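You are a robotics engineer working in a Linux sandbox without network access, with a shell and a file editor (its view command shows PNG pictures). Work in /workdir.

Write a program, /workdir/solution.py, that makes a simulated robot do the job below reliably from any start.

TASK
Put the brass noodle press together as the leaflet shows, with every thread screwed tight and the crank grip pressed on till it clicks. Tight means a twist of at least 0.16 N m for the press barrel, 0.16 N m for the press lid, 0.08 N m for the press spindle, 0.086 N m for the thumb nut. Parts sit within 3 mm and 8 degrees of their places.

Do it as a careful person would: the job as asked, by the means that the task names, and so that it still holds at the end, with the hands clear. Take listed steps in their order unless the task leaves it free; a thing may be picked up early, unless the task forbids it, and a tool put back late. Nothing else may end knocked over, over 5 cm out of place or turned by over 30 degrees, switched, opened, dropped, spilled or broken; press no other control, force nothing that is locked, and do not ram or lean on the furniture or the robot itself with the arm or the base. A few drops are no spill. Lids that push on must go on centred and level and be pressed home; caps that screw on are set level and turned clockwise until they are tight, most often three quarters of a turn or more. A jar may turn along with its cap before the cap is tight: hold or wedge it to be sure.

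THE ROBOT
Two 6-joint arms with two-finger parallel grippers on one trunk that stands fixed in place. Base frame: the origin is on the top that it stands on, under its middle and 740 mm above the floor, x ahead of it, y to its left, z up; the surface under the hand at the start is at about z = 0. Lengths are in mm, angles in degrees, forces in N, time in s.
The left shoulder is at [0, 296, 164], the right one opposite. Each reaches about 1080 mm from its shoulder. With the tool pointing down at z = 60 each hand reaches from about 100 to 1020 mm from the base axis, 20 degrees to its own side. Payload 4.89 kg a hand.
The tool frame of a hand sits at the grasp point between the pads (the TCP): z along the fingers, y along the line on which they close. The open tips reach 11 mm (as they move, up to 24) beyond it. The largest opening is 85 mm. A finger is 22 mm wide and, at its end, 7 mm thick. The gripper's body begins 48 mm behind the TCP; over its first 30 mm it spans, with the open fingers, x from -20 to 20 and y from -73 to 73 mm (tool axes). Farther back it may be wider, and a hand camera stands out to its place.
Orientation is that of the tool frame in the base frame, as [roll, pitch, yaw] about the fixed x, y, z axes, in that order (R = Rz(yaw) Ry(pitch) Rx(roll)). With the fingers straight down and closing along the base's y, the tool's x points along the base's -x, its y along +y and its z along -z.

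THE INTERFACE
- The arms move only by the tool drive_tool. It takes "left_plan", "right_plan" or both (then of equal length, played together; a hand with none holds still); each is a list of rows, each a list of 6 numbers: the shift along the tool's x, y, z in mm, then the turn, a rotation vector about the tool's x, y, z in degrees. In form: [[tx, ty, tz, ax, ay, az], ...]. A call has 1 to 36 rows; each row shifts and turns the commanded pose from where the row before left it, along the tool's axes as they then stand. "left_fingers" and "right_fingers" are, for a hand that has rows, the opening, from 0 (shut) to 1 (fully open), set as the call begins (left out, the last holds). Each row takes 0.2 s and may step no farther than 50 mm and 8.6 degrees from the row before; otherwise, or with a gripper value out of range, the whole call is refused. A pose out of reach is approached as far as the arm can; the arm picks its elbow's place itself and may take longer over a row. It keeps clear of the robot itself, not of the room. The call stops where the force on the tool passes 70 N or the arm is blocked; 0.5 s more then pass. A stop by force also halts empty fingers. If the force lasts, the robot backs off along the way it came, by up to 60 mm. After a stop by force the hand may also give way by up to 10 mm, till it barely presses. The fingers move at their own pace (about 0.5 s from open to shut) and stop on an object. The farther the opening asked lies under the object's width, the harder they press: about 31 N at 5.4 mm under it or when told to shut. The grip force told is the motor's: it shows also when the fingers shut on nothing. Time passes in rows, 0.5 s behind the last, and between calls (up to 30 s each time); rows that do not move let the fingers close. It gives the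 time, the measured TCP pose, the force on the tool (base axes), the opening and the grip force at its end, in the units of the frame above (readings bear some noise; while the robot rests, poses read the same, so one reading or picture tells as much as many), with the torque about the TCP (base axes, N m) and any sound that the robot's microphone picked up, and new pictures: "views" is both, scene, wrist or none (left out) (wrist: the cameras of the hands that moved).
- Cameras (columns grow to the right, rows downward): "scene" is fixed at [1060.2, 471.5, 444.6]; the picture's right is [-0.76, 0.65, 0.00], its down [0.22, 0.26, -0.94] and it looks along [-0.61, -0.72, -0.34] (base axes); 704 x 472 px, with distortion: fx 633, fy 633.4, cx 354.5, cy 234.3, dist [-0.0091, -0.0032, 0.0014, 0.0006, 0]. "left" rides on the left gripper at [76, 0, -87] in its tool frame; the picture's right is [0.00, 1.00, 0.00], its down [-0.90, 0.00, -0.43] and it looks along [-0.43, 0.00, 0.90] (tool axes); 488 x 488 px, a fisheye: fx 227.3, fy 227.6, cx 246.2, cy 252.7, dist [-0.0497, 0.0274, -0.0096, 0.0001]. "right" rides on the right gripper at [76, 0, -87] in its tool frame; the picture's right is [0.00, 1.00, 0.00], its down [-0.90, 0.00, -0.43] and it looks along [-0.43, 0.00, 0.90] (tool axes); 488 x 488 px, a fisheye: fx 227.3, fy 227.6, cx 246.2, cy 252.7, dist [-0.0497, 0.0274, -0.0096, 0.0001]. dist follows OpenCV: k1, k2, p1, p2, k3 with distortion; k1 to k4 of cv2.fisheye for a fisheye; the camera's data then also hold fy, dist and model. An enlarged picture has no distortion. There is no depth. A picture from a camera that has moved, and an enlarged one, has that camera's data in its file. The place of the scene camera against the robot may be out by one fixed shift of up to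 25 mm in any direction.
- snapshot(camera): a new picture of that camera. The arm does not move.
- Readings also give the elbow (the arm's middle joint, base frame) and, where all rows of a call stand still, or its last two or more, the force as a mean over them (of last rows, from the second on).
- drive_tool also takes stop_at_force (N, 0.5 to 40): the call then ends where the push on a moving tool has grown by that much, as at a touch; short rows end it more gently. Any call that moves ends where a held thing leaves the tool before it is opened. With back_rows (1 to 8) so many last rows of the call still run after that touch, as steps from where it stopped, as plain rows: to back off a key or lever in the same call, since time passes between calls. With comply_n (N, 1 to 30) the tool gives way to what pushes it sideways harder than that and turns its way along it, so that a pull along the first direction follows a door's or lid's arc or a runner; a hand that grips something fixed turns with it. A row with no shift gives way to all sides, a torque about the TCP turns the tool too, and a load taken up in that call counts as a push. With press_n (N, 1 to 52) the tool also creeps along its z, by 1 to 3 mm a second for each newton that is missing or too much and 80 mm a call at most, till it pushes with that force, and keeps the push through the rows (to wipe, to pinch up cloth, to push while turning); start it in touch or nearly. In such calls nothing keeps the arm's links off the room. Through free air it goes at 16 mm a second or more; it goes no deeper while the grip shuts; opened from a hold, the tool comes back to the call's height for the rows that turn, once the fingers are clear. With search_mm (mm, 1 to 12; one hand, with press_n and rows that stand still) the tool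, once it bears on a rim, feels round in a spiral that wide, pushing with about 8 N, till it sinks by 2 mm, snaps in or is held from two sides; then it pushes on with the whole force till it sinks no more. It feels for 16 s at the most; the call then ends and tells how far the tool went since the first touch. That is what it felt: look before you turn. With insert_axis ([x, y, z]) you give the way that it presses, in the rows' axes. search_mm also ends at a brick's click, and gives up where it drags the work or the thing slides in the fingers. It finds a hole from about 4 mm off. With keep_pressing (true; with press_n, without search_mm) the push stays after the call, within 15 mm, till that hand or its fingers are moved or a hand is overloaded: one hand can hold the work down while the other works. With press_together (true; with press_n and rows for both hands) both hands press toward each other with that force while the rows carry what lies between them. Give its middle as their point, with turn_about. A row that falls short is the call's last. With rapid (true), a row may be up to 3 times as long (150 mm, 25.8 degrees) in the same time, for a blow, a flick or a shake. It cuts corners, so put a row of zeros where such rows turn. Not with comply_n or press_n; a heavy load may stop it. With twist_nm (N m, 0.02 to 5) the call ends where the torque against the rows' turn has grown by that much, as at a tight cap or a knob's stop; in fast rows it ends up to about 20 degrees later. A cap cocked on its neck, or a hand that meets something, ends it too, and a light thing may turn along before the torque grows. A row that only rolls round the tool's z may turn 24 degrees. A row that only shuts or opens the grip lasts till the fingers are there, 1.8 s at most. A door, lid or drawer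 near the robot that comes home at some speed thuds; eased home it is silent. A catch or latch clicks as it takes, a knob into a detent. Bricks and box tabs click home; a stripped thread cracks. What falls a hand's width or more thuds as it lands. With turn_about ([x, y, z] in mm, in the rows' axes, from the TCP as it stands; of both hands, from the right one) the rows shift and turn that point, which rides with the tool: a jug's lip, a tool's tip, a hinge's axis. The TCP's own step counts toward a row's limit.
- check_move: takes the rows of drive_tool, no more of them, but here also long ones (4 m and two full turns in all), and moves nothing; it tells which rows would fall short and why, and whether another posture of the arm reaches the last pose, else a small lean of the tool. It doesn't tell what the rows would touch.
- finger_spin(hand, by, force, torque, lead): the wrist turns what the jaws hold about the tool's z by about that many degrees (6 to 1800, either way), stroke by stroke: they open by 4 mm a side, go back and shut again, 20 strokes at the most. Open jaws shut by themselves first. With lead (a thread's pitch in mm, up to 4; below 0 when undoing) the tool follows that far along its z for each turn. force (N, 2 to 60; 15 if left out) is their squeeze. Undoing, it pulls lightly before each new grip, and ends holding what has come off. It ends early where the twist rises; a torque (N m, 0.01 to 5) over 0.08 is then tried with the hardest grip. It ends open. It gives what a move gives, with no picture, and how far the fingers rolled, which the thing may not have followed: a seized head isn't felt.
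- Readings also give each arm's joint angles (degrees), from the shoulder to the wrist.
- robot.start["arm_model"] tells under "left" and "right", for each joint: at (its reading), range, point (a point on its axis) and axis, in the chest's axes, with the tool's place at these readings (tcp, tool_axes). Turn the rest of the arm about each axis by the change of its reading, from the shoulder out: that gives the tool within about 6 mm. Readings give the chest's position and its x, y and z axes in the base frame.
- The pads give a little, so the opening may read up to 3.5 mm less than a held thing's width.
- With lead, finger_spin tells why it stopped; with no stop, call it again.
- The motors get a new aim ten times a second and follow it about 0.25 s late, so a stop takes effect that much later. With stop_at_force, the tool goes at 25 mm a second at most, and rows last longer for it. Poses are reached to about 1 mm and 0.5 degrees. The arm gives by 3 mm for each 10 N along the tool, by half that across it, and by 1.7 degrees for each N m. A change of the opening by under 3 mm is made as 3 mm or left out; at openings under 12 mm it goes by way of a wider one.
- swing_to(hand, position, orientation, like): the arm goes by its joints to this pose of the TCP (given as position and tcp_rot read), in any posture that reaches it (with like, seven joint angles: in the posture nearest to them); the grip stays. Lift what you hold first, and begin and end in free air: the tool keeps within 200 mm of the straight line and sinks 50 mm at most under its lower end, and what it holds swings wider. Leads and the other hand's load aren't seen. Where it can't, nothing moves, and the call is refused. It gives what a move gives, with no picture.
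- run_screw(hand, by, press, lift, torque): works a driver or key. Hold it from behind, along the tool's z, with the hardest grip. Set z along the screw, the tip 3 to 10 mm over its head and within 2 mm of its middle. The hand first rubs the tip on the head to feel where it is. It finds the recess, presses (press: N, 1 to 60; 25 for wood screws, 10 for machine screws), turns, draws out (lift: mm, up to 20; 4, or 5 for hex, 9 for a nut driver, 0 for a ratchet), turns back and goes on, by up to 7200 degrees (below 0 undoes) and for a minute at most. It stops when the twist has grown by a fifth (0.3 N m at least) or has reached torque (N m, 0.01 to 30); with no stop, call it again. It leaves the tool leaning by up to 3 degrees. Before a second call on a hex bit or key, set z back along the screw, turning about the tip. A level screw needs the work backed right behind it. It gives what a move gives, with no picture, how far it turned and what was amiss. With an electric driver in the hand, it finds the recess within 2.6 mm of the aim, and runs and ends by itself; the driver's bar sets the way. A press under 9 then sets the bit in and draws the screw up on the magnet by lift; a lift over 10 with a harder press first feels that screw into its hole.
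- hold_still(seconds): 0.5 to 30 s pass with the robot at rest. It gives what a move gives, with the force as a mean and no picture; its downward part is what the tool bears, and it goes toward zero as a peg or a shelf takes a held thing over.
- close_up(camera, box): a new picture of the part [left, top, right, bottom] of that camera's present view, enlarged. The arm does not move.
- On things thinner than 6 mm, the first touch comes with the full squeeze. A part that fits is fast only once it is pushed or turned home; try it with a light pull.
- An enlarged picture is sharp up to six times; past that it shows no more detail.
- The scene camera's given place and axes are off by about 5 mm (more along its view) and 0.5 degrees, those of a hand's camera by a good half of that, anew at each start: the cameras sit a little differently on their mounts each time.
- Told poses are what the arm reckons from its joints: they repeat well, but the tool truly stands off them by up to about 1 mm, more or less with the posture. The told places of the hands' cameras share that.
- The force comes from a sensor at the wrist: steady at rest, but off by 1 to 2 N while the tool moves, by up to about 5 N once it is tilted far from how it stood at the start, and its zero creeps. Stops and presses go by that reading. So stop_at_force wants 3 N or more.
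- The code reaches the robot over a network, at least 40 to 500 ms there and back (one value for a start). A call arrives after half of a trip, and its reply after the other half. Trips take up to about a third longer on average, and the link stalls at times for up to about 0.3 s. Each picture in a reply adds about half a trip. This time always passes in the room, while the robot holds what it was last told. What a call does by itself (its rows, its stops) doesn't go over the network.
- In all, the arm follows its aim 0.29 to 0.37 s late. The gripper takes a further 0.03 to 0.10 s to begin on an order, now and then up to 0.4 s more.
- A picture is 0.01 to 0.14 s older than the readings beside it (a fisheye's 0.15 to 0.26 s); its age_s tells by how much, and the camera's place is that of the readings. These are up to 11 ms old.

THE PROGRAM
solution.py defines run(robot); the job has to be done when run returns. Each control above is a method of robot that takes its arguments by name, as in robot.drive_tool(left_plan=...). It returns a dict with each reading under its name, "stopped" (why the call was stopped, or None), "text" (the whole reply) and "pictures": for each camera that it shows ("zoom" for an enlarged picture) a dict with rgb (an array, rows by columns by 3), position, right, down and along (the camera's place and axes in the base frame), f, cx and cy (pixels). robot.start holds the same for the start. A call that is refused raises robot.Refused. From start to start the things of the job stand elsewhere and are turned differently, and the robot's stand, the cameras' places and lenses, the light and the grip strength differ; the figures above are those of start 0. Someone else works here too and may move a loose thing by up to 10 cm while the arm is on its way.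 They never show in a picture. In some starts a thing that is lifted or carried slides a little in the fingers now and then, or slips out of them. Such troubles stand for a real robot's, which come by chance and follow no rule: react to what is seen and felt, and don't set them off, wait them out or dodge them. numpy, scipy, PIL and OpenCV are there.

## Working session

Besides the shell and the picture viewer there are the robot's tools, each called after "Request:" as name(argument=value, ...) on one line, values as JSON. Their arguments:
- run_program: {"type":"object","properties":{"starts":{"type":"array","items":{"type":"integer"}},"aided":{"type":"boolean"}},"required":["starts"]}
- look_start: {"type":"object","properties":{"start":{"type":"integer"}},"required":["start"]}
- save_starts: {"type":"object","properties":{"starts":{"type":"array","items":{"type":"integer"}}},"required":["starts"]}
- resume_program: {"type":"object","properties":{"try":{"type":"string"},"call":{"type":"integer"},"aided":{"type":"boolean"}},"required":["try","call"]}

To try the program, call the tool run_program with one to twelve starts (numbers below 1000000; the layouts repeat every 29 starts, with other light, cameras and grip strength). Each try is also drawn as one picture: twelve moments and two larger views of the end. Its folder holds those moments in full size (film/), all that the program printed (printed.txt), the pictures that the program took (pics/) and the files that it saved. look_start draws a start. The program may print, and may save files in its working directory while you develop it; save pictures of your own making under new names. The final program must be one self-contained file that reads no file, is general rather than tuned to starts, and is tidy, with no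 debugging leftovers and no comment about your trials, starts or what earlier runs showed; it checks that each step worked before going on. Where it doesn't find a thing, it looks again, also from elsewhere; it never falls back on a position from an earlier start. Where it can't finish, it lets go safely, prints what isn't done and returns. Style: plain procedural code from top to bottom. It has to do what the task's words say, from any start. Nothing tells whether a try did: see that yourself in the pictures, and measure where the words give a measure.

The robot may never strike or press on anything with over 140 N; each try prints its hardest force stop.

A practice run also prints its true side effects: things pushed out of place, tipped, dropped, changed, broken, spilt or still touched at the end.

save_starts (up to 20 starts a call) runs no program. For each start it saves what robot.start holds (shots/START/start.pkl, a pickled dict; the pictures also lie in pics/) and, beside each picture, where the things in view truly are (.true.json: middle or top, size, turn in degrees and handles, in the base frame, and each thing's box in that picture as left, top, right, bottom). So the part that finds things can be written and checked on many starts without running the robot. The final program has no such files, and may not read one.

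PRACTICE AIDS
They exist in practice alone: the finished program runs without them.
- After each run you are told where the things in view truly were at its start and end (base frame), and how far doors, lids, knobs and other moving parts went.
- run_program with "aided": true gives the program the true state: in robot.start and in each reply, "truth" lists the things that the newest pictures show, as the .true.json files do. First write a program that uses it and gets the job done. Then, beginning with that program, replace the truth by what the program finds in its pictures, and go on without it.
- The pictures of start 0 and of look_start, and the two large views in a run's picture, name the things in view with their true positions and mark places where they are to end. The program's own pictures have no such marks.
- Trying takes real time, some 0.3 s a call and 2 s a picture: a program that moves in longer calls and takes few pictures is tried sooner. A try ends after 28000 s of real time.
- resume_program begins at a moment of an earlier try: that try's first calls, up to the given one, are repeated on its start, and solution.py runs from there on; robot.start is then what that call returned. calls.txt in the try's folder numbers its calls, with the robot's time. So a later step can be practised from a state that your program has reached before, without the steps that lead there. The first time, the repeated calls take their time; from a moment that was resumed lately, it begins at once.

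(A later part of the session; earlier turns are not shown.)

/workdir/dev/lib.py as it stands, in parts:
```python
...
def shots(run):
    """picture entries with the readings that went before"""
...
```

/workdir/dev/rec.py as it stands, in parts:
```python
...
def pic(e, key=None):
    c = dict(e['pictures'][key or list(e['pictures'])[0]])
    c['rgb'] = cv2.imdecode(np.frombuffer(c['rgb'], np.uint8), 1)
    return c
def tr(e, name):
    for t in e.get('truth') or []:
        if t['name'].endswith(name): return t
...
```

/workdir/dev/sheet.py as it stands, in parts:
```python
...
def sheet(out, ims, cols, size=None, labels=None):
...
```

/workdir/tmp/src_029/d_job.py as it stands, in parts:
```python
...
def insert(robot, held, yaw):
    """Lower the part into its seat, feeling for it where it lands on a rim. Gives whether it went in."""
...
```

Request:
run_program(starts=[32,41,58,62,63,64,65,68,69,71,72,73], aided=true)

```text
start 32: the program ran to its end; ended at 746 s after 375 calls; force stops 0; side effects: none; picture: runs/029_start32/film.png
truly, at the start (base frame, mm): noodle die middle [402.0, -228.0, 20.0], turned -162.0 degrees; press piston middle [724.0, -361.0, 42.0], turned -167.0 degrees; press crank middle [635.0, 31.0, 36.0], turned 90.0 degrees; press barrel middle [643.0, -295.0, 55.0], turned -77.0 degrees; press lid middle [478.0, -418.0, 26.0], turned -134.0 degrees; press spindle middle [436.0, 125.0, 42.0], turned -166.0 degrees; thumb nut middle [598.0, 112.0, 20.0], turned 3.0 degrees; crank grip middle [581.0, 1.0, 32.0], turned 90.0 degrees; tambi press leaflet middle [215.0, -136.0, 133.0], turned 83.0 degrees; press stand middle [565.0, -160.0, 40.0], turned 90.0 degrees; tambi press work board middle [555.0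, -160.0, 20.0], turned 90.0 degrees; maize cup middle [280.0, -680.0, 168.0], turned -90.0 degrees
truly, at the end (base frame, mm): noodle die middle [565.0, -160.0, 70.0], turned -158.0 degrees; press piston middle [566.0, -159.0, 108.0], turned -151.0 degrees; press crank middle [566.0, -128.0, 194.0], turned 89.0 degrees; press barrel middle [566.0, -159.0, 105.0], turned -83.0 degrees; press lid middle [566.0, -159.0, 151.0], turned 44.0 degrees; press spindle middle [566.0, -159.0, 170.0], turned -90.0 degrees; thumb nut middle [566.0, -159.0, 196.0], turned 81.0 degrees; crank grip middle [566.0, -96.0, 208.0], turned 83.0 degrees; press stand middle [566.0, -159.0, 40.0], turned 90.0 degrees; tambi press work board middle [555.0, -160.0, 20.0], turned 90.0 degrees; tambi press leaflet middle [228.0, -138.0, 133.0], turned 85.0 degrees
450 LOST crank [625. -24. 209.] True
473 FALLEN crank [656. -11.  11.] 9 0.65 9
519 SLID crank [ 0.5  0.6 -1.5] lean 3.1 0.79 2
548 LOST nut [591.  44.  61.] True
571 FALLEN nut [592. 116.  12.] 1 0.72 0
The press is assembled.

start 41: the program ran to its end; ended at 538 s after 307 calls; force stops 0; side effects: none; picture: runs/029_start41/film.png
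truly, at the start (base frame, mm): noodle die middle [552.0, -184.0, 20.0], turned 46.0 degrees; press piston middle [785.0, -147.0, 42.0], turned 48.0 degrees; press crank middle [427.0, 118.0, 36.0], turned 135.0 degrees; press barrel middle [542.0, 97.0, 55.0], turned -103.0 degrees; press lid middle [689.0, -93.0, 26.0], turned 90.0 degrees; press spindle middle [350.0, -110.0, 42.0], turned -100.0 degrees; thumb nut middle [362.0, 64.0, 20.0], turned 177.0 degrees; crank grip middle [341.0, 13.0, 32.0], turned -165.0 degrees; tambi press leaflet middle [296.0, -326.0, 133.0], turned 130.0 degrees; press stand middle [513.0, -67.0, 40.0], turned 135.0 degrees; tambi press work board middle [506.0, -74.0, 20.0], turned 135.0 degrees
truly, at the end (base frame, mm): noodle die middle [513.0, -69.0, 70.0], turned 104.0 degrees; press piston middle [513.0, -69.0, 108.0], turned 65.0 degrees; press crank middle [491.0, -46.0, 194.0], turned 134.0 degrees; press barrel middle [513.0, -68.0, 105.0], turned -138.0 degrees; press lid middle [513.0, -68.0, 151.0], turned -106.0 degrees; press spindle middle [513.0, -68.0, 170.0], turned 44.0 degrees; thumb nut middle [513.0, -68.0, 196.0], turned -71.0 degrees; crank grip middle [469.0, -22.0, 208.0], turned 124.0 degrees; press stand middle [513.0, -68.0, 40.0], turned 135.0 degrees; tambi press work board middle [506.0, -75.0, 20.0], turned 135.0 degrees; tambi press leaflet middle [297.0, -325.0, 133.0], turned 130.0 degrees
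The press is assembled.

start 58: the program ran to its end; ended at 480 s after 292 calls; force stops 0; side effects: none; picture: runs/029_start58/film.png
truly, at the start (base frame, mm): noodle die middle [415.0, -226.0, 20.0], turned -76.0 degrees; press piston middle [708.0, -222.0, 42.0], turned -47.0 degrees; press crank middle [635.0, 31.0, 36.0], turned 90.0 degrees; press barrel middle [657.0, -334.0, 55.0], turned 30.0 degrees; press lid middle [436.0, -407.0, 26.0], turned -44.0 degrees; press spindle middle [513.0, 168.0, 42.0], turned -100.0 degrees; thumb nut middle [569.0, 61.0, 20.0], turned -164.0 degrees; crank grip middle [545.0, 120.0, 32.0], turned 90.0 degrees; press stand middle [565.0, -160.0, 40.0], turned 90.0 degrees; tambi press work board middle [555.0, -160.0, 20.0], turned 90.0 degrees; maize cup middle [280.0, -680.0, 168.0], turned -90.0 degrees; tambi press leaflet middle [235.0, -130.0, 133.0], turned 86.0 degrees
truly, at the end (base frame, mm): noodle die middle [565.0, -160.0, 70.0], turned -68.0 degrees; press piston middle [566.0, -160.0, 108.0], turned -39.0 degrees; press crank middle [566.0, -129.0, 194.0], turned 88.0 degrees; press barrel middle [565.0, -161.0, 105.0], turned 24.0 degrees; press lid middle [565.0, -161.0, 151.0], turned 147.0 degrees; press spindle middle [565.0, -161.0, 170.0], turned -91.0 degrees; thumb nut middle [565.0, -161.0, 196.0], turned -68.0 degrees; crank grip middle [567.0, -97.0, 208.0], turned 42.0 degrees; press stand middle [565.0, -161.0, 40.0], turned 90.0 degrees; tambi press work board middle [555.0, -160.0, 20.0], turned 90.0 degrees; tambi press leaflet middle [235.0, -130.0, 133.0], turned 86.0 degrees
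77 SLID barrel [ 0.2  0.3 -6.8] lean 0.1 0.76 2
The press is assembled.

start 62: the program ran to its end; ended at 620 s after 313 calls; force stops 0; side effects: none; picture: runs/029_start62/film.png
truly, at the start (base frame, mm): noodle die middle [618.0, -409.0, 20.0], turned -134.0 degrees; press piston middle [721.0, -377.0, 42.0], turned -5.0 degrees; press crank middle [635.0, 31.0, 36.0], turned 90.0 degrees; press barrel middle [560.0, -284.0, 55.0], turned -159.0 degrees; press lid middle [446.0, -365.0, 26.0], turned -8.0 degrees; press spindle middle [676.0, -126.0, 42.0], turned 88.0 degrees; thumb nut middle [532.0, 99.0, 20.0], turned -150.0 degrees; crank grip middle [574.0, 98.0, 32.0], turned 1.0 degrees; press stand middle [565.0, -160.0, 40.0], turned 90.0 degrees; tambi press work board middle [555.0, -160.0, 20.0], turned 90.0 degrees; maize cup middle [280.0, -680.0, 168.0], turned -90.0 degrees; tambi press leaflet middle [253.0, -131.0, 133.0], turned 86.0 degrees
truly, at the end (base frame, mm): noodle die middle [565.0, -160.0, 70.0], turned -108.0 degrees; press piston middle [565.0, -160.0, 108.0], turned 16.0 degrees; press crank middle [565.0, -129.0, 194.0], turned 88.0 degrees; press barrel middle [565.0, -160.0, 105.0], turned -169.0 degrees; press lid middle [565.0, -160.0, 151.0], turned 172.0 degrees; press spindle middle [565.0, -160.0, 170.0], turned -91.0 degrees; thumb nut middle [565.0, -160.0, 196.0], turned -66.0 degrees; crank grip middle [566.0, -96.0, 208.0], turned 30.0 degrees; press stand middle [565.0, -160.0, 40.0], turned 90.0 degrees; tambi press work board middle [555.0, -160.0, 20.0], turned 90.0 degrees; tambi press leaflet middle [253.0, -131.0, 133.0], turned 86.0 degrees
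The press is assembled.

start 63: the program ran to its end; ended at 526 s after 342 calls; force stops 0; side effects: none; picture: runs/029_start63/film.png
truly, at the start (base frame, mm): noodle die middle [641.0, -361.0, 20.0], turned 15.0 degrees; press piston middle [720.0, -417.0, 42.0], turned -173.0 degrees; press crank middle [635.0, 31.0, 36.0], turned 90.0 degrees; press barrel middle [405.0, -145.0, 55.0], turned 118.0 degrees; press lid middle [495.0, -464.0, 26.0], turned -163.0 degrees; press spindle middle [681.0, -26.0, 42.0], turned 38.0 degrees; thumb nut middle [578.0, 9.0, 20.0], turned -130.0 degrees; crank grip middle [499.0, 31.0, 32.0], turned 87.0 degrees; tambi press leaflet middle [232.0, -191.0, 133.0], turned 88.0 degrees; maize cup middle [280.0, -680.0, 168.0], turned -90.0 degrees; press stand middle [565.0, -160.0, 40.0], turned 90.0 degrees; tambi press work board middle [555.0, -160.0, 20.0], turned 90.0 degrees; bean cup middle [130.0, -680.0, 168.0], turned -90.0 degrees
truly, at the end (base frame, mm): noodle die middle [566.0, -160.0, 70.0], turned 31.0 degrees; press piston middle [565.0, -160.0, 108.0], turned -155.0 degrees; press crank middle [565.0, -128.0, 194.0], turned 90.0 degrees; press barrel middle [565.0, -160.0, 105.0], turned 89.0 degrees; press lid middle [565.0, -160.0, 151.0], turned 22.0 degrees; press spindle middle [565.0, -160.0, 170.0], turned 90.0 degrees; thumb nut middle [565.0, -160.0, 196.0], turned -45.0 degrees; crank grip middle [565.0, -96.0, 208.0], turned 73.0 degrees; press stand middle [565.0, -160.0, 40.0], turned 90.0 degrees; tambi press work board middle [555.0, -160.0, 20.0], turned 90.0 degrees; tambi press leaflet middle [232.0, -191.0, 133.0], turned 88.0 degrees
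366 SLID crank [ 1.5 -0.2 -2. ] lean 1.6 0.82 2
The press is assembled.

start 64: the program ran to its end; ended at 532 s after 322 calls; force stops 0; side effects: none; picture: runs/029_start64/film.png
truly, at the start (base frame, mm): noodle die middle [503.0, -508.0, 20.0], turned 90.0 degrees; press piston middle [403.0, -369.0, 42.0], turned 178.0 degrees; press crank middle [635.0, 31.0, 36.0], turned 90.0 degrees; press barrel middle [712.0, -422.0, 55.0], turned 92.0 degrees; press lid middle [718.0, -215.0, 26.0], turned -87.0 degrees; press spindle middle [619.0, -278.0, 42.0], turned -15.0 degrees; thumb nut middle [515.0, 11.0, 20.0], turned -46.0 degrees; crank grip middle [595.0, 93.0, 32.0], turned 38.0 degrees; press stand middle [565.0, -160.0, 40.0], turned 90.0 degrees; tambi press leaflet middle [226.0, -111.0, 133.0], turned 100.0 degrees; tambi press work board middle [555.0, -160.0, 20.0], turned 90.0 degrees
truly, at the end (base frame, mm): noodle die middle [565.0, -159.0, 70.0], turned 132.0 degrees; press piston middle [565.0, -159.0, 108.0], turned -154.0 degrees; press crank middle [566.0, -128.0, 194.0], turned 89.0 degrees; press barrel middle [565.0, -159.0, 105.0], turned 91.0 degrees; press lid middle [565.0, -159.0, 151.0], turned 77.0 degrees; press spindle middle [565.0, -159.0, 170.0], turned 89.0 degrees; thumb nut middle [565.0, -159.0, 196.0], turned 21.0 degrees; crank grip middle [566.0, -96.0, 208.0], turned 25.0 degrees; press stand middle [565.0, -159.0, 40.0], turned 90.0 degrees; tambi press work board middle [555.0, -160.0, 20.0], turned 90.0 degrees; tambi press leaflet middle [226.0, -111.0, 133.0], turned 100.0 degrees
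49 MOVED die [ 4.5 -2.2  0.1]
89 SLID barrel [ 0.2  0.  -4.7] lean 0.4 0.82 2
235 LOST spindle [ 618. -278.  151.] True
258 FALLEN spindle [ 621. -278.   12.] 0 0.58 0
The press is assembled.

start 65: the program ran to its end; ended at 840 s after 392 calls; force stops 0; side effects: none; picture: runs/029_start65/film.png
truly, at the start (base frame, mm): noodle die middle [520.0, -334.0, 20.0], turned -18.0 degrees; press piston middle [703.0, -209.0, 42.0], turned -53.0 degrees; press crank middle [635.0, 31.0, 36.0], turned 90.0 degrees; press barrel middle [437.0, -412.0, 55.0], turned 94.0 degrees; press lid middle [697.0, -333.0, 26.0], turned 171.0 degrees; press spindle middle [649.0, 138.0, 42.0], turned 180.0 degrees; thumb nut middle [499.0, 102.0, 20.0], turned -21.0 degrees; crank grip middle [583.0, 19.0, 32.0], turned 123.0 degrees; tambi press leaflet middle [233.0, -154.0, 133.0], turned 91.0 degrees; maize cup middle [280.0, -680.0, 168.0], turned -90.0 degrees; press stand middle [565.0, -160.0, 40.0], turned 90.0 degrees; tambi press work board middle [555.0, -160.0, 20.0], turned 90.0 degrees; bean cup middle [130.0, -680.0, 168.0], turned -90.0 degrees
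truly, at the end (base frame, mm): noodle die middle [565.0, -161.0, 70.0], turned -36.0 degrees; press piston middle [565.0, -161.0, 108.0], turned -46.0 degrees; press crank middle [565.0, -129.0, 194.0], turned 89.0 degrees; press barrel middle [565.0, -161.0, 105.0], turned -126.0 degrees; press lid middle [565.0, -161.0, 151.0], turned -15.0 degrees; press spindle middle [565.0, -161.0, 170.0], turned -90.0 degrees; thumb nut middle [565.0, -161.0, 196.0], turned 54.0 degrees; crank grip middle [566.0, -97.0, 208.0], turned 114.0 degrees; press stand middle [565.0, -161.0, 40.0], turned 90.0 degrees; tambi press work board middle [555.0, -160.0, 20.0], turned 90.0 degrees; tambi press leaflet middle [233.0, -154.0, 133.0], turned 91.0 degrees
91 SLID barrel [-26.3  -1.    5.1] lean 17.6 0.21 3
140 NOT FAST barrel False None
181 FALLEN barrel [670. -20.  12.] 93 0.74 94
181 TURN barrel 43 [673. -17.  56.] 39 5 5 70.0
220 LOST barrel putting down [644. -58. 131.]
242 FALLEN barrel [669. -21.  12.] 93 0.74 94
242 TURN barrel 54 [673. -18.  56.] -142 -5 -5 70.0
316 FALLEN barrel [ 497. -337.   12.] 94 0.79 94
316 TURN barrel 11 [ 509. -327.   50.] 38 55 -39 70.0
370 MOVED barrel [ 4.1  2.3 -0.1]
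The press is assembled.

start 68: the program ran to its end; ended at 521 s after 320 calls; force stops 0; side effects: none; picture: runs/029_start68/film.png
truly, at the start (base frame, mm): noodle die middle [433.0, -559.0, 20.0], turned 159.0 degrees; press piston middle [484.0, -356.0, 42.0], turned -137.0 degrees; press crank middle [585.0, -19.0, 36.0], turned 90.0 degrees; press barrel middle [665.0, -365.0, 55.0], turned -51.0 degrees; press lid middle [374.0, -327.0, 26.0], turned -109.0 degrees; press spindle middle [509.0, 105.0, 42.0], turned -87.0 degrees; thumb nut middle [531.0, -34.0, 20.0], turned -171.0 degrees; crank grip middle [485.0, 51.0, 32.0], turned 5.0 degrees; tambi press leaflet middle [210.0, -163.0, 133.0], turned 93.0 degrees; press stand middle [515.0, -210.0, 40.0], turned 90.0 degrees; tambi press work board middle [505.0, -210.0, 20.0], turned 90.0 degrees
truly, at the end (base frame, mm): noodle die middle [515.0, -210.0, 70.0], turned -178.0 degrees; press piston middle [516.0, -210.0, 108.0], turned -119.0 degrees; press crank middle [517.0, -179.0, 194.0], turned 87.0 degrees; press barrel middle [516.0, -210.0, 105.0], turned -60.0 degrees; press lid middle [516.0, -210.0, 151.0], turned 64.0 degrees; press spindle middle [516.0, -210.0, 170.0], turned -2.0 degrees; thumb nut middle [516.0, -210.0, 196.0], turned -88.0 degrees; crank grip middle [518.0, -146.0, 208.0], turned -45.0 degrees; press stand middle [516.0, -210.0, 40.0], turned 90.0 degrees; tambi press work board middle [505.0, -210.0, 20.0], turned 90.0 degrees; tambi press leaflet middle [216.0, -165.0, 133.0], turned 95.0 degrees
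The press is assembled.

start 69: the program ran to its end; ended at 531 s after 302 calls; force stops 0; side effects: none; picture: runs/029_start69/film.png
truly, at the start (base frame, mm): noodle die middle [688.0, -83.0, 20.0], turned -69.0 degrees; press piston middle [614.0, -440.0, 42.0], turned -98.0 degrees; press crank middle [635.0, 31.0, 36.0], turned 90.0 degrees; press barrel middle [423.0, -51.0, 55.0], turned -70.0 degrees; press lid middle [651.0, -290.0, 26.0], turned 45.0 degrees; press spindle middle [415.0, 33.0, 42.0], turned 33.0 degrees; thumb nut middle [508.0, 42.0, 20.0], turned -106.0 degrees; crank grip middle [584.0, 85.0, 32.0], turned 81.0 degrees; press stand middle [565.0, -160.0, 40.0], turned 90.0 degrees; tambi press work board middle [555.0, -160.0, 20.0], turned 90.0 degrees
truly, at the end (base frame, mm): noodle die middle [566.0, -159.0, 70.0], turned -73.0 degrees; press piston middle [566.0, -159.0, 108.0], turned -71.0 degrees; press crank middle [567.0, -128.0, 194.0], turned 88.0 degrees; press barrel middle [566.0, -159.0, 105.0], turned -109.0 degrees; press lid middle [566.0, -159.0, 151.0], turned -141.0 degrees; press spindle middle [566.0, -159.0, 170.0], turned 89.0 degrees; thumb nut middle [566.0, -159.0, 196.0], turned -32.0 degrees; crank grip middle [568.0, -96.0, 208.0], turned 68.0 degrees; press stand middle [566.0, -159.0, 40.0], turned 90.0 degrees; tambi press work board middle [555.0, -160.0, 20.0], turned 90.0 degrees; tambi press leaflet middle [225.0, -160.0, 133.0], turned 90.0 degrees
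The press is assembled.

start 71: the program ran to its end; ended at 648 s after 339 calls; force stops 0; side effects: none; picture: runs/029_start71/film.png
truly, at the start (base frame, mm): noodle die middle [679.0, -235.0, 20.0], turned 16.0 degrees; press piston middle [565.0, -408.0, 42.0], turned 79.0 degrees; press crank middle [635.0, 31.0, 36.0], turned 90.0 degrees; press barrel middle [556.0, -489.0, 55.0], turned -110.0 degrees; press lid middle [416.0, -166.0, 26.0], turned 19.0 degrees; press spindle middle [456.0, 1.0, 42.0], turned 126.0 degrees; thumb nut middle [586.0, 30.0, 20.0], turned 11.0 degrees; crank grip middle [558.0, 103.0, 32.0], turned -36.0 degrees; press stand middle [565.0, -160.0, 40.0], turned 90.0 degrees; tambi press work board middle [555.0, -160.0, 20.0], turned 90.0 degrees; tambi press leaflet middle [222.0, -131.0, 133.0], turned 84.0 degrees
truly, at the end (base frame, mm): noodle die middle [566.0, -161.0, 70.0], turned 32.0 degrees; press piston middle [566.0, -161.0, 108.0], turned 100.0 degrees; press crank middle [566.0, -129.0, 194.0], turned 88.0 degrees; press barrel middle [566.0, -161.0, 105.0], turned -106.0 degrees; press lid middle [566.0, -161.0, 151.0], turned 172.0 degrees; press spindle middle [566.0, -161.0, 170.0], turned -91.0 degrees; thumb nut middle [566.0, -161.0, 196.0], turned 110.0 degrees; crank grip middle [567.0, -97.0, 208.0], turned 23.0 degrees; press stand middle [566.0, -161.0, 40.0], turned 90.0 degrees; tambi press work board middle [555.0, -160.0, 20.0], turned 90.0 degrees; tambi press leaflet middle [222.0, -131.0, 133.0], turned 84.0 degrees
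The press is assembled.

start 72: the program ran to its end; ended at 601 s after 319 calls; force stops 0; side effects: none; picture: runs/029_start72/film.png
truly, at the start (base frame, mm): noodle die middle [390.0, -112.0, 20.0], turned 159.0 degrees; press piston middle [577.0, -457.0, 42.0], turned -152.0 degrees; press crank middle [585.0, 31.0, 36.0], turned 90.0 degrees; press barrel middle [362.0, -203.0, 55.0], turned -103.0 degrees; press lid middle [498.0, -369.0, 26.0], turned -174.0 degrees; press spindle middle [662.0, -110.0, 42.0], turned -166.0 degrees; thumb nut middle [527.0, 71.0, 20.0], turned 10.0 degrees; crank grip middle [543.0, 1.0, 32.0], turned 69.0 degrees; press stand middle [515.0, -160.0, 40.0], turned 90.0 degrees; tambi press work board middle [505.0, -160.0, 20.0], turned 90.0 degrees; tambi press leaflet middle [185.0, -106.0, 133.0], turned 95.0 degrees
truly, at the end (base frame, mm): noodle die middle [515.0, -159.0, 70.0], turned 148.0 degrees; press piston middle [516.0, -160.0, 108.0], turned -134.0 degrees; press crank middle [516.0, -128.0, 194.0], turned 88.0 degrees; press barrel middle [516.0, -159.0, 105.0], turned -126.0 degrees; press lid middle [516.0, -159.0, 151.0], turned 10.0 degrees; press spindle middle [516.0, -159.0, 170.0], turned -91.0 degrees; thumb nut middle [516.0, -159.0, 196.0], turned 90.0 degrees; crank grip middle [517.0, -96.0, 208.0], turned 62.0 degrees; press stand middle [516.0, -159.0, 40.0], turned 90.0 degrees; tambi press work board middle [505.0, -160.0, 20.0], turned 90.0 degrees; tambi press leaflet middle [186.0, -106.0, 133.0], turned 95.0 degrees
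The press is assembled.

start 73: the program ran to its end; ended at 607 s after 328 calls; force stops 0; side effects: none; picture: runs/029_start73/film.png
truly, at the start (base frame, mm): noodle die middle [561.0, -34.0, 20.0], turned 49.0 degrees; press piston middle [702.0, -109.0, 42.0], turned -99.0 degrees; press crank middle [635.0, 31.0, 36.0], turned 90.0 degrees; press barrel middle [412.0, -256.0, 55.0], turned 19.0 degrees; press lid middle [596.0, -427.0, 26.0], turned 44.0 degrees; press spindle middle [482.0, 81.0, 42.0], turned 89.0 degrees; thumb nut middle [535.0, 60.0, 20.0], turned 90.0 degrees; crank grip middle [597.0, 65.0, 32.0], turned -36.0 degrees; press stand middle [565.0, -160.0, 40.0], turned 90.0 degrees; tambi press work board middle [555.0, -160.0, 20.0], turned 90.0 degrees; tambi press leaflet middle [222.0, -134.0, 133.0], turned 95.0 degrees; maize cup middle [280.0, -680.0, 168.0], turned -90.0 degrees
truly, at the end (base frame, mm): noodle die middle [566.0, -159.0, 70.0], turned 7.0 degrees; press piston middle [565.0, -159.0, 108.0], turned -100.0 degrees; press crank middle [566.0, -128.0, 194.0], turned 89.0 degrees; press barrel middle [566.0, -159.0, 105.0], turned 5.0 degrees; press lid middle [566.0, -159.0, 151.0], turned -130.0 degrees; press spindle middle [566.0, -159.0, 170.0], turned 179.0 degrees; thumb nut middle [566.0, -159.0, 196.0], turned 170.0 degrees; crank grip middle [567.0, -96.0, 208.0], turned -48.0 degrees; press stand middle [566.0, -160.0, 40.0], turned 90.0 degrees; tambi press work board middle [555.0, -160.0, 20.0], turned 90.0 degrees; tambi press leaflet middle [222.0, -134.0, 133.0], turned 95.0 degrees
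360 LOST crank [635.  -0. 200.] True
382 FALLEN crank [639.  30.  18.] 0 0.68 0
567 SLID grip [-0.1 -3.6  1.1] lean 6.7 0.75 2
The press is assembled.
```

```bash
cd /workdir; awk '$1>=78 && $1<=142' runs/029_start65/log.txt | sed -e 's/  */ /g' | cut -c1-190 | head -50; cat > tmp/t3.py <<'EOF'
import sys; sys.path.insert(0,'/workdir/dev')
from lib import *
run='/workdir/runs/'+sys.argv[1]; S=shots(run); t0,t1=float(sys.argv[2]),float(sys.argv[3]); ims=[];labs=[]
for e in S:
    if t0<=e['t']<=t1:
        t=tr(e,sys.argv[4]); ims.append(pic(e)['rgb']); labs.append('%.0f %s'%(e['t'],e['tag']))
        print(round(e['t']),e['tag'],e['right_position'],e['right_tcp_rot'],e['right_width'],t and (t['centre'],t['tilt'],t['foot_top_z']))
sheet('/workdir/tmp/s.png',ims[:8],4,400,labs)
EOF
python3 tmp/t3.py 029_start65 80 141 barrel
```

```text
82 loose barrel [ 437.7 -412.2 11.9] 0.93 err [ 0.7 -0.2 -0.1] tilt 0
82 centre barrel yaw -20 tilt 0 opening 70.0 [ 0.18 0.38 -0. ]
85 taken barrel 0.9 lean 0.1 in tool [-1.900e-01 3.000e-02 8.253e+01]
91 SLID barrel [-26.3 -1. 5.1] lean 17.6 0.21 3
97 . {'stop_at_force': 4} stopped in row 7: the force on the tool changed by as much as was asked
97 down barrel [-0.02 0.17 9.17] [1.4, 0.3, -2.0]
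99 down barrel [0.08 0.19 9.07] [-0.8, 0.1, 4.1]
110 . {'insert_axis': [-0.0, -0.0, 1.0], 'press_n': 8, 'search_mm': 3} the right tool went since the first touch: [4.8, -2.8, -21.6] / stopped in row 5: it sank and bears again, or is held f
120 stroke barrel 301 True [ 573.3 -163.1 54.3] [-0.6, 0.1, -2.6] -0.01 52.9
140 on press barrel [ 8.97 -6.13 -1.62] lean 2.8 0.1
140 NOT FAST barrel False None
82 see_loose barrel [437.5, -412.6, 94.4] [180.0, -0.2, 160.2] 70.6 ([437.0, -412.0, 55.0], 0, [12.0, 97.0])
85 see_taken barrel [438.0, -412.0, 94.5] [180.0, -0.2, 160.2] 54.0 ([437.0, -412.0, 55.0], 0, [12.0, 97.0])
91 see_held barrel [567.2, -160.1, 173.2] [-179.9, 0.5, -16.6] 53.3 ([589.0, -166.0, 126.0], 38, [66.0, 187.0])
136 see_on_press barrel [565.8, -160.7, 197.8] [-179.9, -0.1, -76.6] 85.3 ([670.0, -19.0, 42.0], 94, [-5.0, 89.0])
140 see_on_press barrel [566.1, -159.6, 196.9] [-180.0, -0.1, 103.2] 85.3 ([670.0, -19.0, 42.0], 94, [-5.0, 89.0])
```

View /workdir/tmp/s.png

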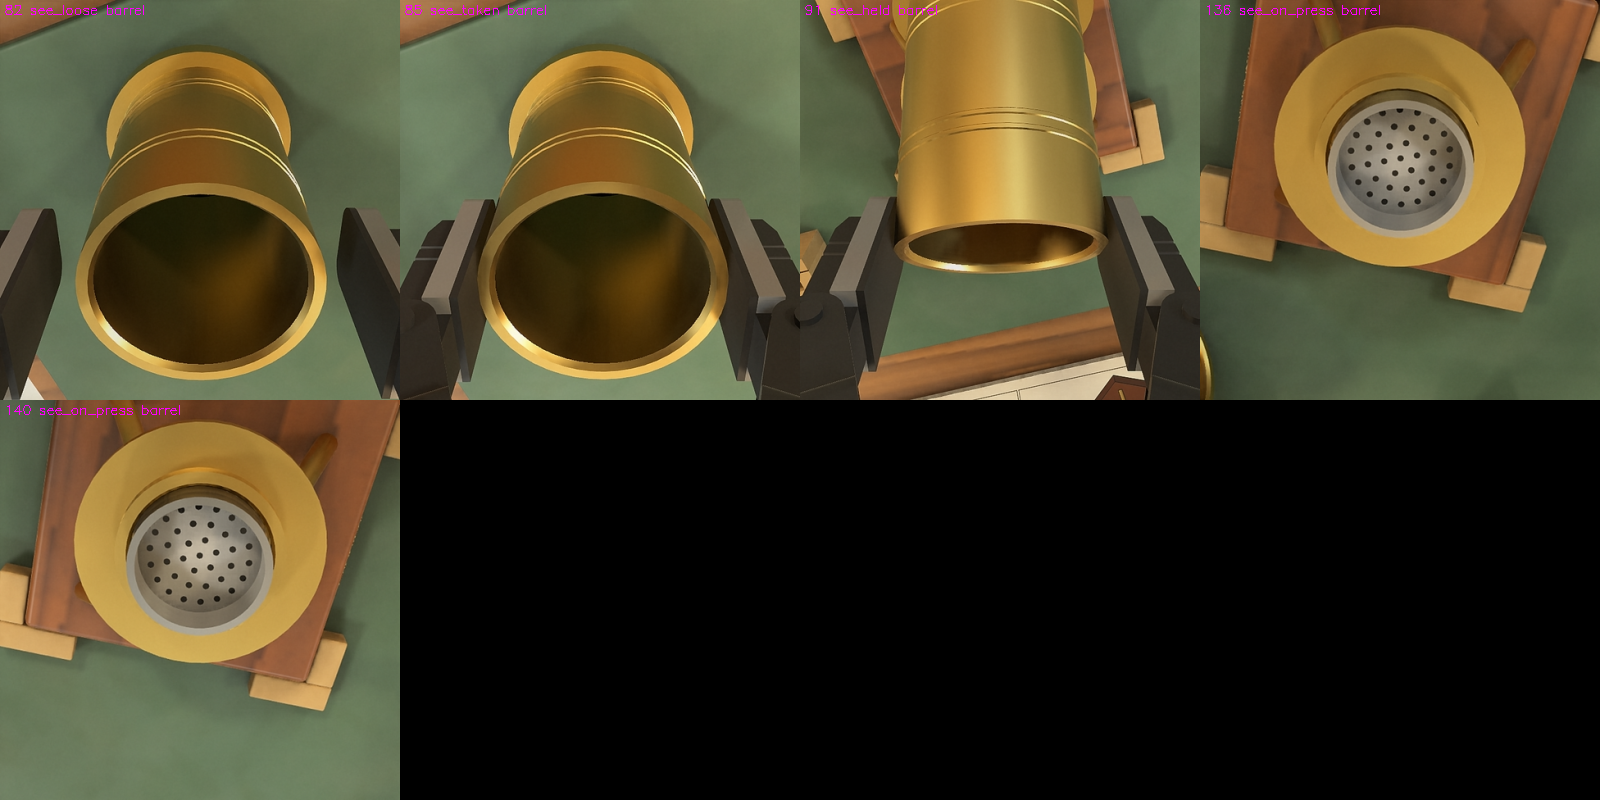

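```bash
cd /workdir && wc -l src/*.py && cat dev/build.sh && cat src/a1_head.py src/a2_shapes.py
```

```text
   50 src/a1_head.py
   55 src/a2_shapes.py
  304 src/b_motion.py
  214 src/c1_fit.py
  135 src/c2_find.py
  239 src/c3_see.py
  141 src/c4_lost.py
  472 src/d_job.py
 1610 total
#!/bin/bash
cd /workdir
S="src/a1_head.py src/a2_shapes.py src/b_motion.py src/c1_fit.py src/c2_find.py src/c3_see.py src/c4_lost.py src/d_job.py"
if [ "$1" = final ]; then
  python3 - $S <<'PY'
import sys,re
parts=[re.sub(r'(?m)^\s*log\(.*\n','',open(f).read()).strip('\n') for f in sys.argv[1:]]
open('solution.py','w').write('\n\n\n'.join(parts)+'\n')
PY
else
  for f in $S dev/aid.py $2; do cat $f; echo; echo; done > solution.py
fi
python3 -m py_compile solution.py && rm -rf __pycache__ && wc -l solution.py
"""Assemble the brass noodle press with one arm, guided by its hand camera and its wrist sensor.

Lengths are in mm, angles in degrees. A part's place is the middle of its foot (the crank's: of its square hole).
"""
from itertools import combinations, product

import cv2
import numpy as np
from scipy import ndimage, optimize
from scipy.spatial.transform import Rotation

UP = np.array([0.0, 0.0, 1.0])
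BOARD_TOP = 12.0
BOARD_HALF = np.array([360.0, 170.0])
STAND_PLATE = 62.0

ORDER = ['die', 'barrel', 'piston', 'lid', 'spindle', 'crank', 'nut', 'grip']

# width: between the pads; tips, low: height of the finger tips over the foot, upright and tilted;
# belt: (width, height) where it is taken when toppled; bulk: (radius, top) of each tier.
# Heights of the foot on the press: rim, where it first can touch; stop, where it comes to rest; home, when done.
PARTS = {
    'die': dict(width=46.0, tips=8.0, low=4.0, belt=(46, 10), bulk=[(23, 16)],
                rim=68.0, stop=62.0, home=62.0),
    'barrel': dict(width=54.0, tips=62.0, low=62.0, belt=(54, 44), bulk=[(32, 7), (27.5, 85)],
                   rim=78.0, stop=67.3, home=62.0, pitch=2.0, turns=2.5, twist=0.27),
    'piston': dict(width=16.0, tips=50.0, low=42.0, belt=(16, 40), bulk=[(23, 12), (8, 60.5)],
                   rim=147.0, stop=78.0, home=78.0),
    'lid': dict(width=31.0, tips=17.0, low=16.5, belt=(60, 10), bulk=[(30, 14), (16, 28)],
                rim=147.0, stop=143.3, home=137.4, pitch=2.0, turns=3.0, twist=0.27),
    'spindle': dict(width=25.5, tips=30.0, low=29.0, belt=(26, 33), bulk=[(13, 39.5), (6, 60)],
                    rim=165.0, stop=149.0, home=139.6, pitch=1.5, turns=6.0, twist=0.20),
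    'crank': dict(width=18.0, tips=2.5, low=2.5, belt=(7, 21), bulk=[(10, 9)],
                  rim=199.5, stop=179.0, home=179.0),
    'nut': dict(width=25.5, tips=7.0, low=4.0, belt=(26, 11), bulk=[(13, 16)],
                rim=199.5, stop=194.0, home=187.6, pitch=1.0, turns=6.0, twist=0.16),
    'grip': dict(width=22.6, tips=22.0, low=20.0, belt=(23, 29), bulk=[(11.5, 40)],
                 rim=210.0, stop=188.9, home=188.0),
}
TILTS = (-45, 55)    # how far the hand can tilt close over the board
CRANK_ARM = 64.0
CRANK_REST = 20.0

state = {}      # the newest readings
aim = {}        # the commanded pose of each hand
world = {}      # what has been found: hand, board, leaflet, camera correction
places = {}     # name: (foot, axes) of the stand and of each part, as last seen
fitted = []     # the parts that are on the press


def frame_lines(x0, x1, half, z):
    corners = [(x0, -half, z), (x1, -half, z), (x1, half, z), (x0, half, z)]
    return list(zip(corners, corners[1:] + corners[:1]))


def all_round(shape):
    """A turned shape with the edges that can show from any side: its larger outer corners and its flanks."""
    corners = [(0, shape['profile'][0][1]), *shape['profile'], (0, shape['profile'][-1][1])]
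    rings = [b for a, b, c in zip(corners, corners[1:], corners[2:])
             if b[0] > 5 and (b[0] - a[0]) * (c[1] - b[1]) > (b[1] - a[1]) * (c[0] - b[0])]
    return dict(shape, rings=rings, flanks=[(a, b) for a, b in zip(corners, corners[1:]) if b[1] > a[1] + 3])


# profile: (radius, height) corners of the turned body, which may stand off at axis; block: corners of a square body;
# rings, flanks, lines: its edges; pivot: where it is gripped; wobble: how far it can lean between the pads;
# tint: its colour against the felt's; sure: the share of its outline that has to show.
SHAPES = {
    'stand': dict(profile=[(42, 58), (42, 62), (27, 62), (27, 68), (23.6, 68), (23.6, 62), (18.7, 62), (18.7, 58)],
                  rings=[(42, 62), (18.7, 62)]),
    'die': dict(profile=[(23, 0), (23, 16), (20.5, 16), (20.5, 3)],
                rings=[(23, 16), (20.5, 16), (20.4, 3.2), (1, 3.2)], pivot=[0, 0, 12], tint=[0.2, 0.15, 0]),
    'barrel': dict(profile=[(23.5, 7), (27.5, 7), (27.5, 0), (32, 0), (32, 9), (27, 9), (27, 85), (24.5, 85),
                            (23.5, 83.3), (23.5, 7)],
                   rings=[(27, 85), (24.5, 85), (23.5, 83.3), (32, 9)], flanks=[((27, 9), (27, 85))],
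                   pivot=[0, 0, 73], tint=[0.44, -0.75, -1]),
    'piston': dict(profile=[(22, 0), (23, 1.5), (23, 12), (8, 12), (8, 60.5)],
                   rings=[(23, 12), (8, 60.5), (23, 1.5)], flanks=[((8, 12), (8, 60.5))],
                   pivot=[0, 0, 55], wobble=3, tint=[0.2, 0.11, 0.7]),
    'stem': dict(rings=[(8, 60.5)], pivot=[0, 0, 60]),
    'lid': dict(profile=[(5.3, 10), (27.5, 10), (27.5, 0), (30, 0), (30, 14), (15.7, 14), (15.7, 28), (6.3, 28),
                         (5.3, 26.4), (5.3, 10)],
                rings=[(30, 14), (6.3, 28), (5.3, 26.4)], pivot=[0, 0, 22], tint=[0.33, -0.36, 0.45]),
    'spindle': dict(profile=[(5, 0), (5, 26.4), (12.9, 26.4), (12.9, 39.4), (4.1, 39.4), (4.1, 47), (3, 48.3),
                             (3, 59), (2, 60)],
                    rings=[(12.9, 39.4), (2, 60), (12.9, 26.4)], flanks=[((3, 49), (3, 59)), ((5, 2), (5, 26))],
                    pivot=[0, 0, 35], wobble=3, tint=[0.22, 0.1, 0.3]),
    'crank': dict(profile=[(3.5, 0), (3.5, 20), (2.5, 22)], axis=[CRANK_ARM, 0, 9],
                  rings=[(2.5, 22)], flanks=[((3.5, 0), (3.5, 20))],
                  lines=frame_lines(-11, 73.2, 8.85, 9) + frame_lines(-4.35, 4.3, 4.45, 9),
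                  pivot=[10, 0, 6], tint=[0.24, 0.06, 0.3], sure=0.6),
    'nut': dict(profile=[(3.3, 0), (8, 0), (8, 5), (12.85, 5), (12.85, 16), (3.3, 16), (3.3, 0)],
                rings=[(12.85, 16), (3.3, 16), (12.85, 5)], pivot=[0, 0, 11], tint=[0.38, -0.42, 0.25]),
    'grip': dict(profile=[(10, 0), (10, 22), (11.6, 32), (7, 40)], rings=[(11.6, 32), (7, 40), (10, 0)],
                 flanks=[((10, 0), (10, 22)), ((10, 22), (11.6, 32)), ((11.6, 32), (7, 40))],
                 pivot=[0, 0, 32], wobble=3, tint=[1.1, -0.08, -0.6]),
}
SHAPES['square'] = dict(profile=SHAPES['spindle']['profile'], lines=frame_lines(-4.08, 4.08, 4.08, 39.5)
                        + frame_lines(-4.08, 4.08, 4.08, 47) + frame_lines(-3, 3, 3, 48.3))
SHAPES['pin'] = dict(SHAPES['crank'], lines=frame_lines(40, 72.8, 8.85, 9)[:3])
SHAPES.update({'whole ' + name: all_round(SHAPES[name]) for name in ORDER if name != 'crank'})
SHAPES['whole crank'] = dict(SHAPES['crank'], block=[(-10.8, -8.7, 0.2), (73, 8.7, 8.8)], sure=0.53,
                             lines=SHAPES['crank']['lines'] + frame_lines(-11, 73.2, 8.85, 0)
                             + [((x, y, 0), (x, y, 9)) for x in (-11, 73.2) for y in (-8.85, 8.85)])
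SHAPES['whole spindle'].update(flanks=SHAPES['whole spindle']['flanks'][1:], sure=0.36)
FAINT = 0.04    # a colour gradient of this size counts as half an edge
```

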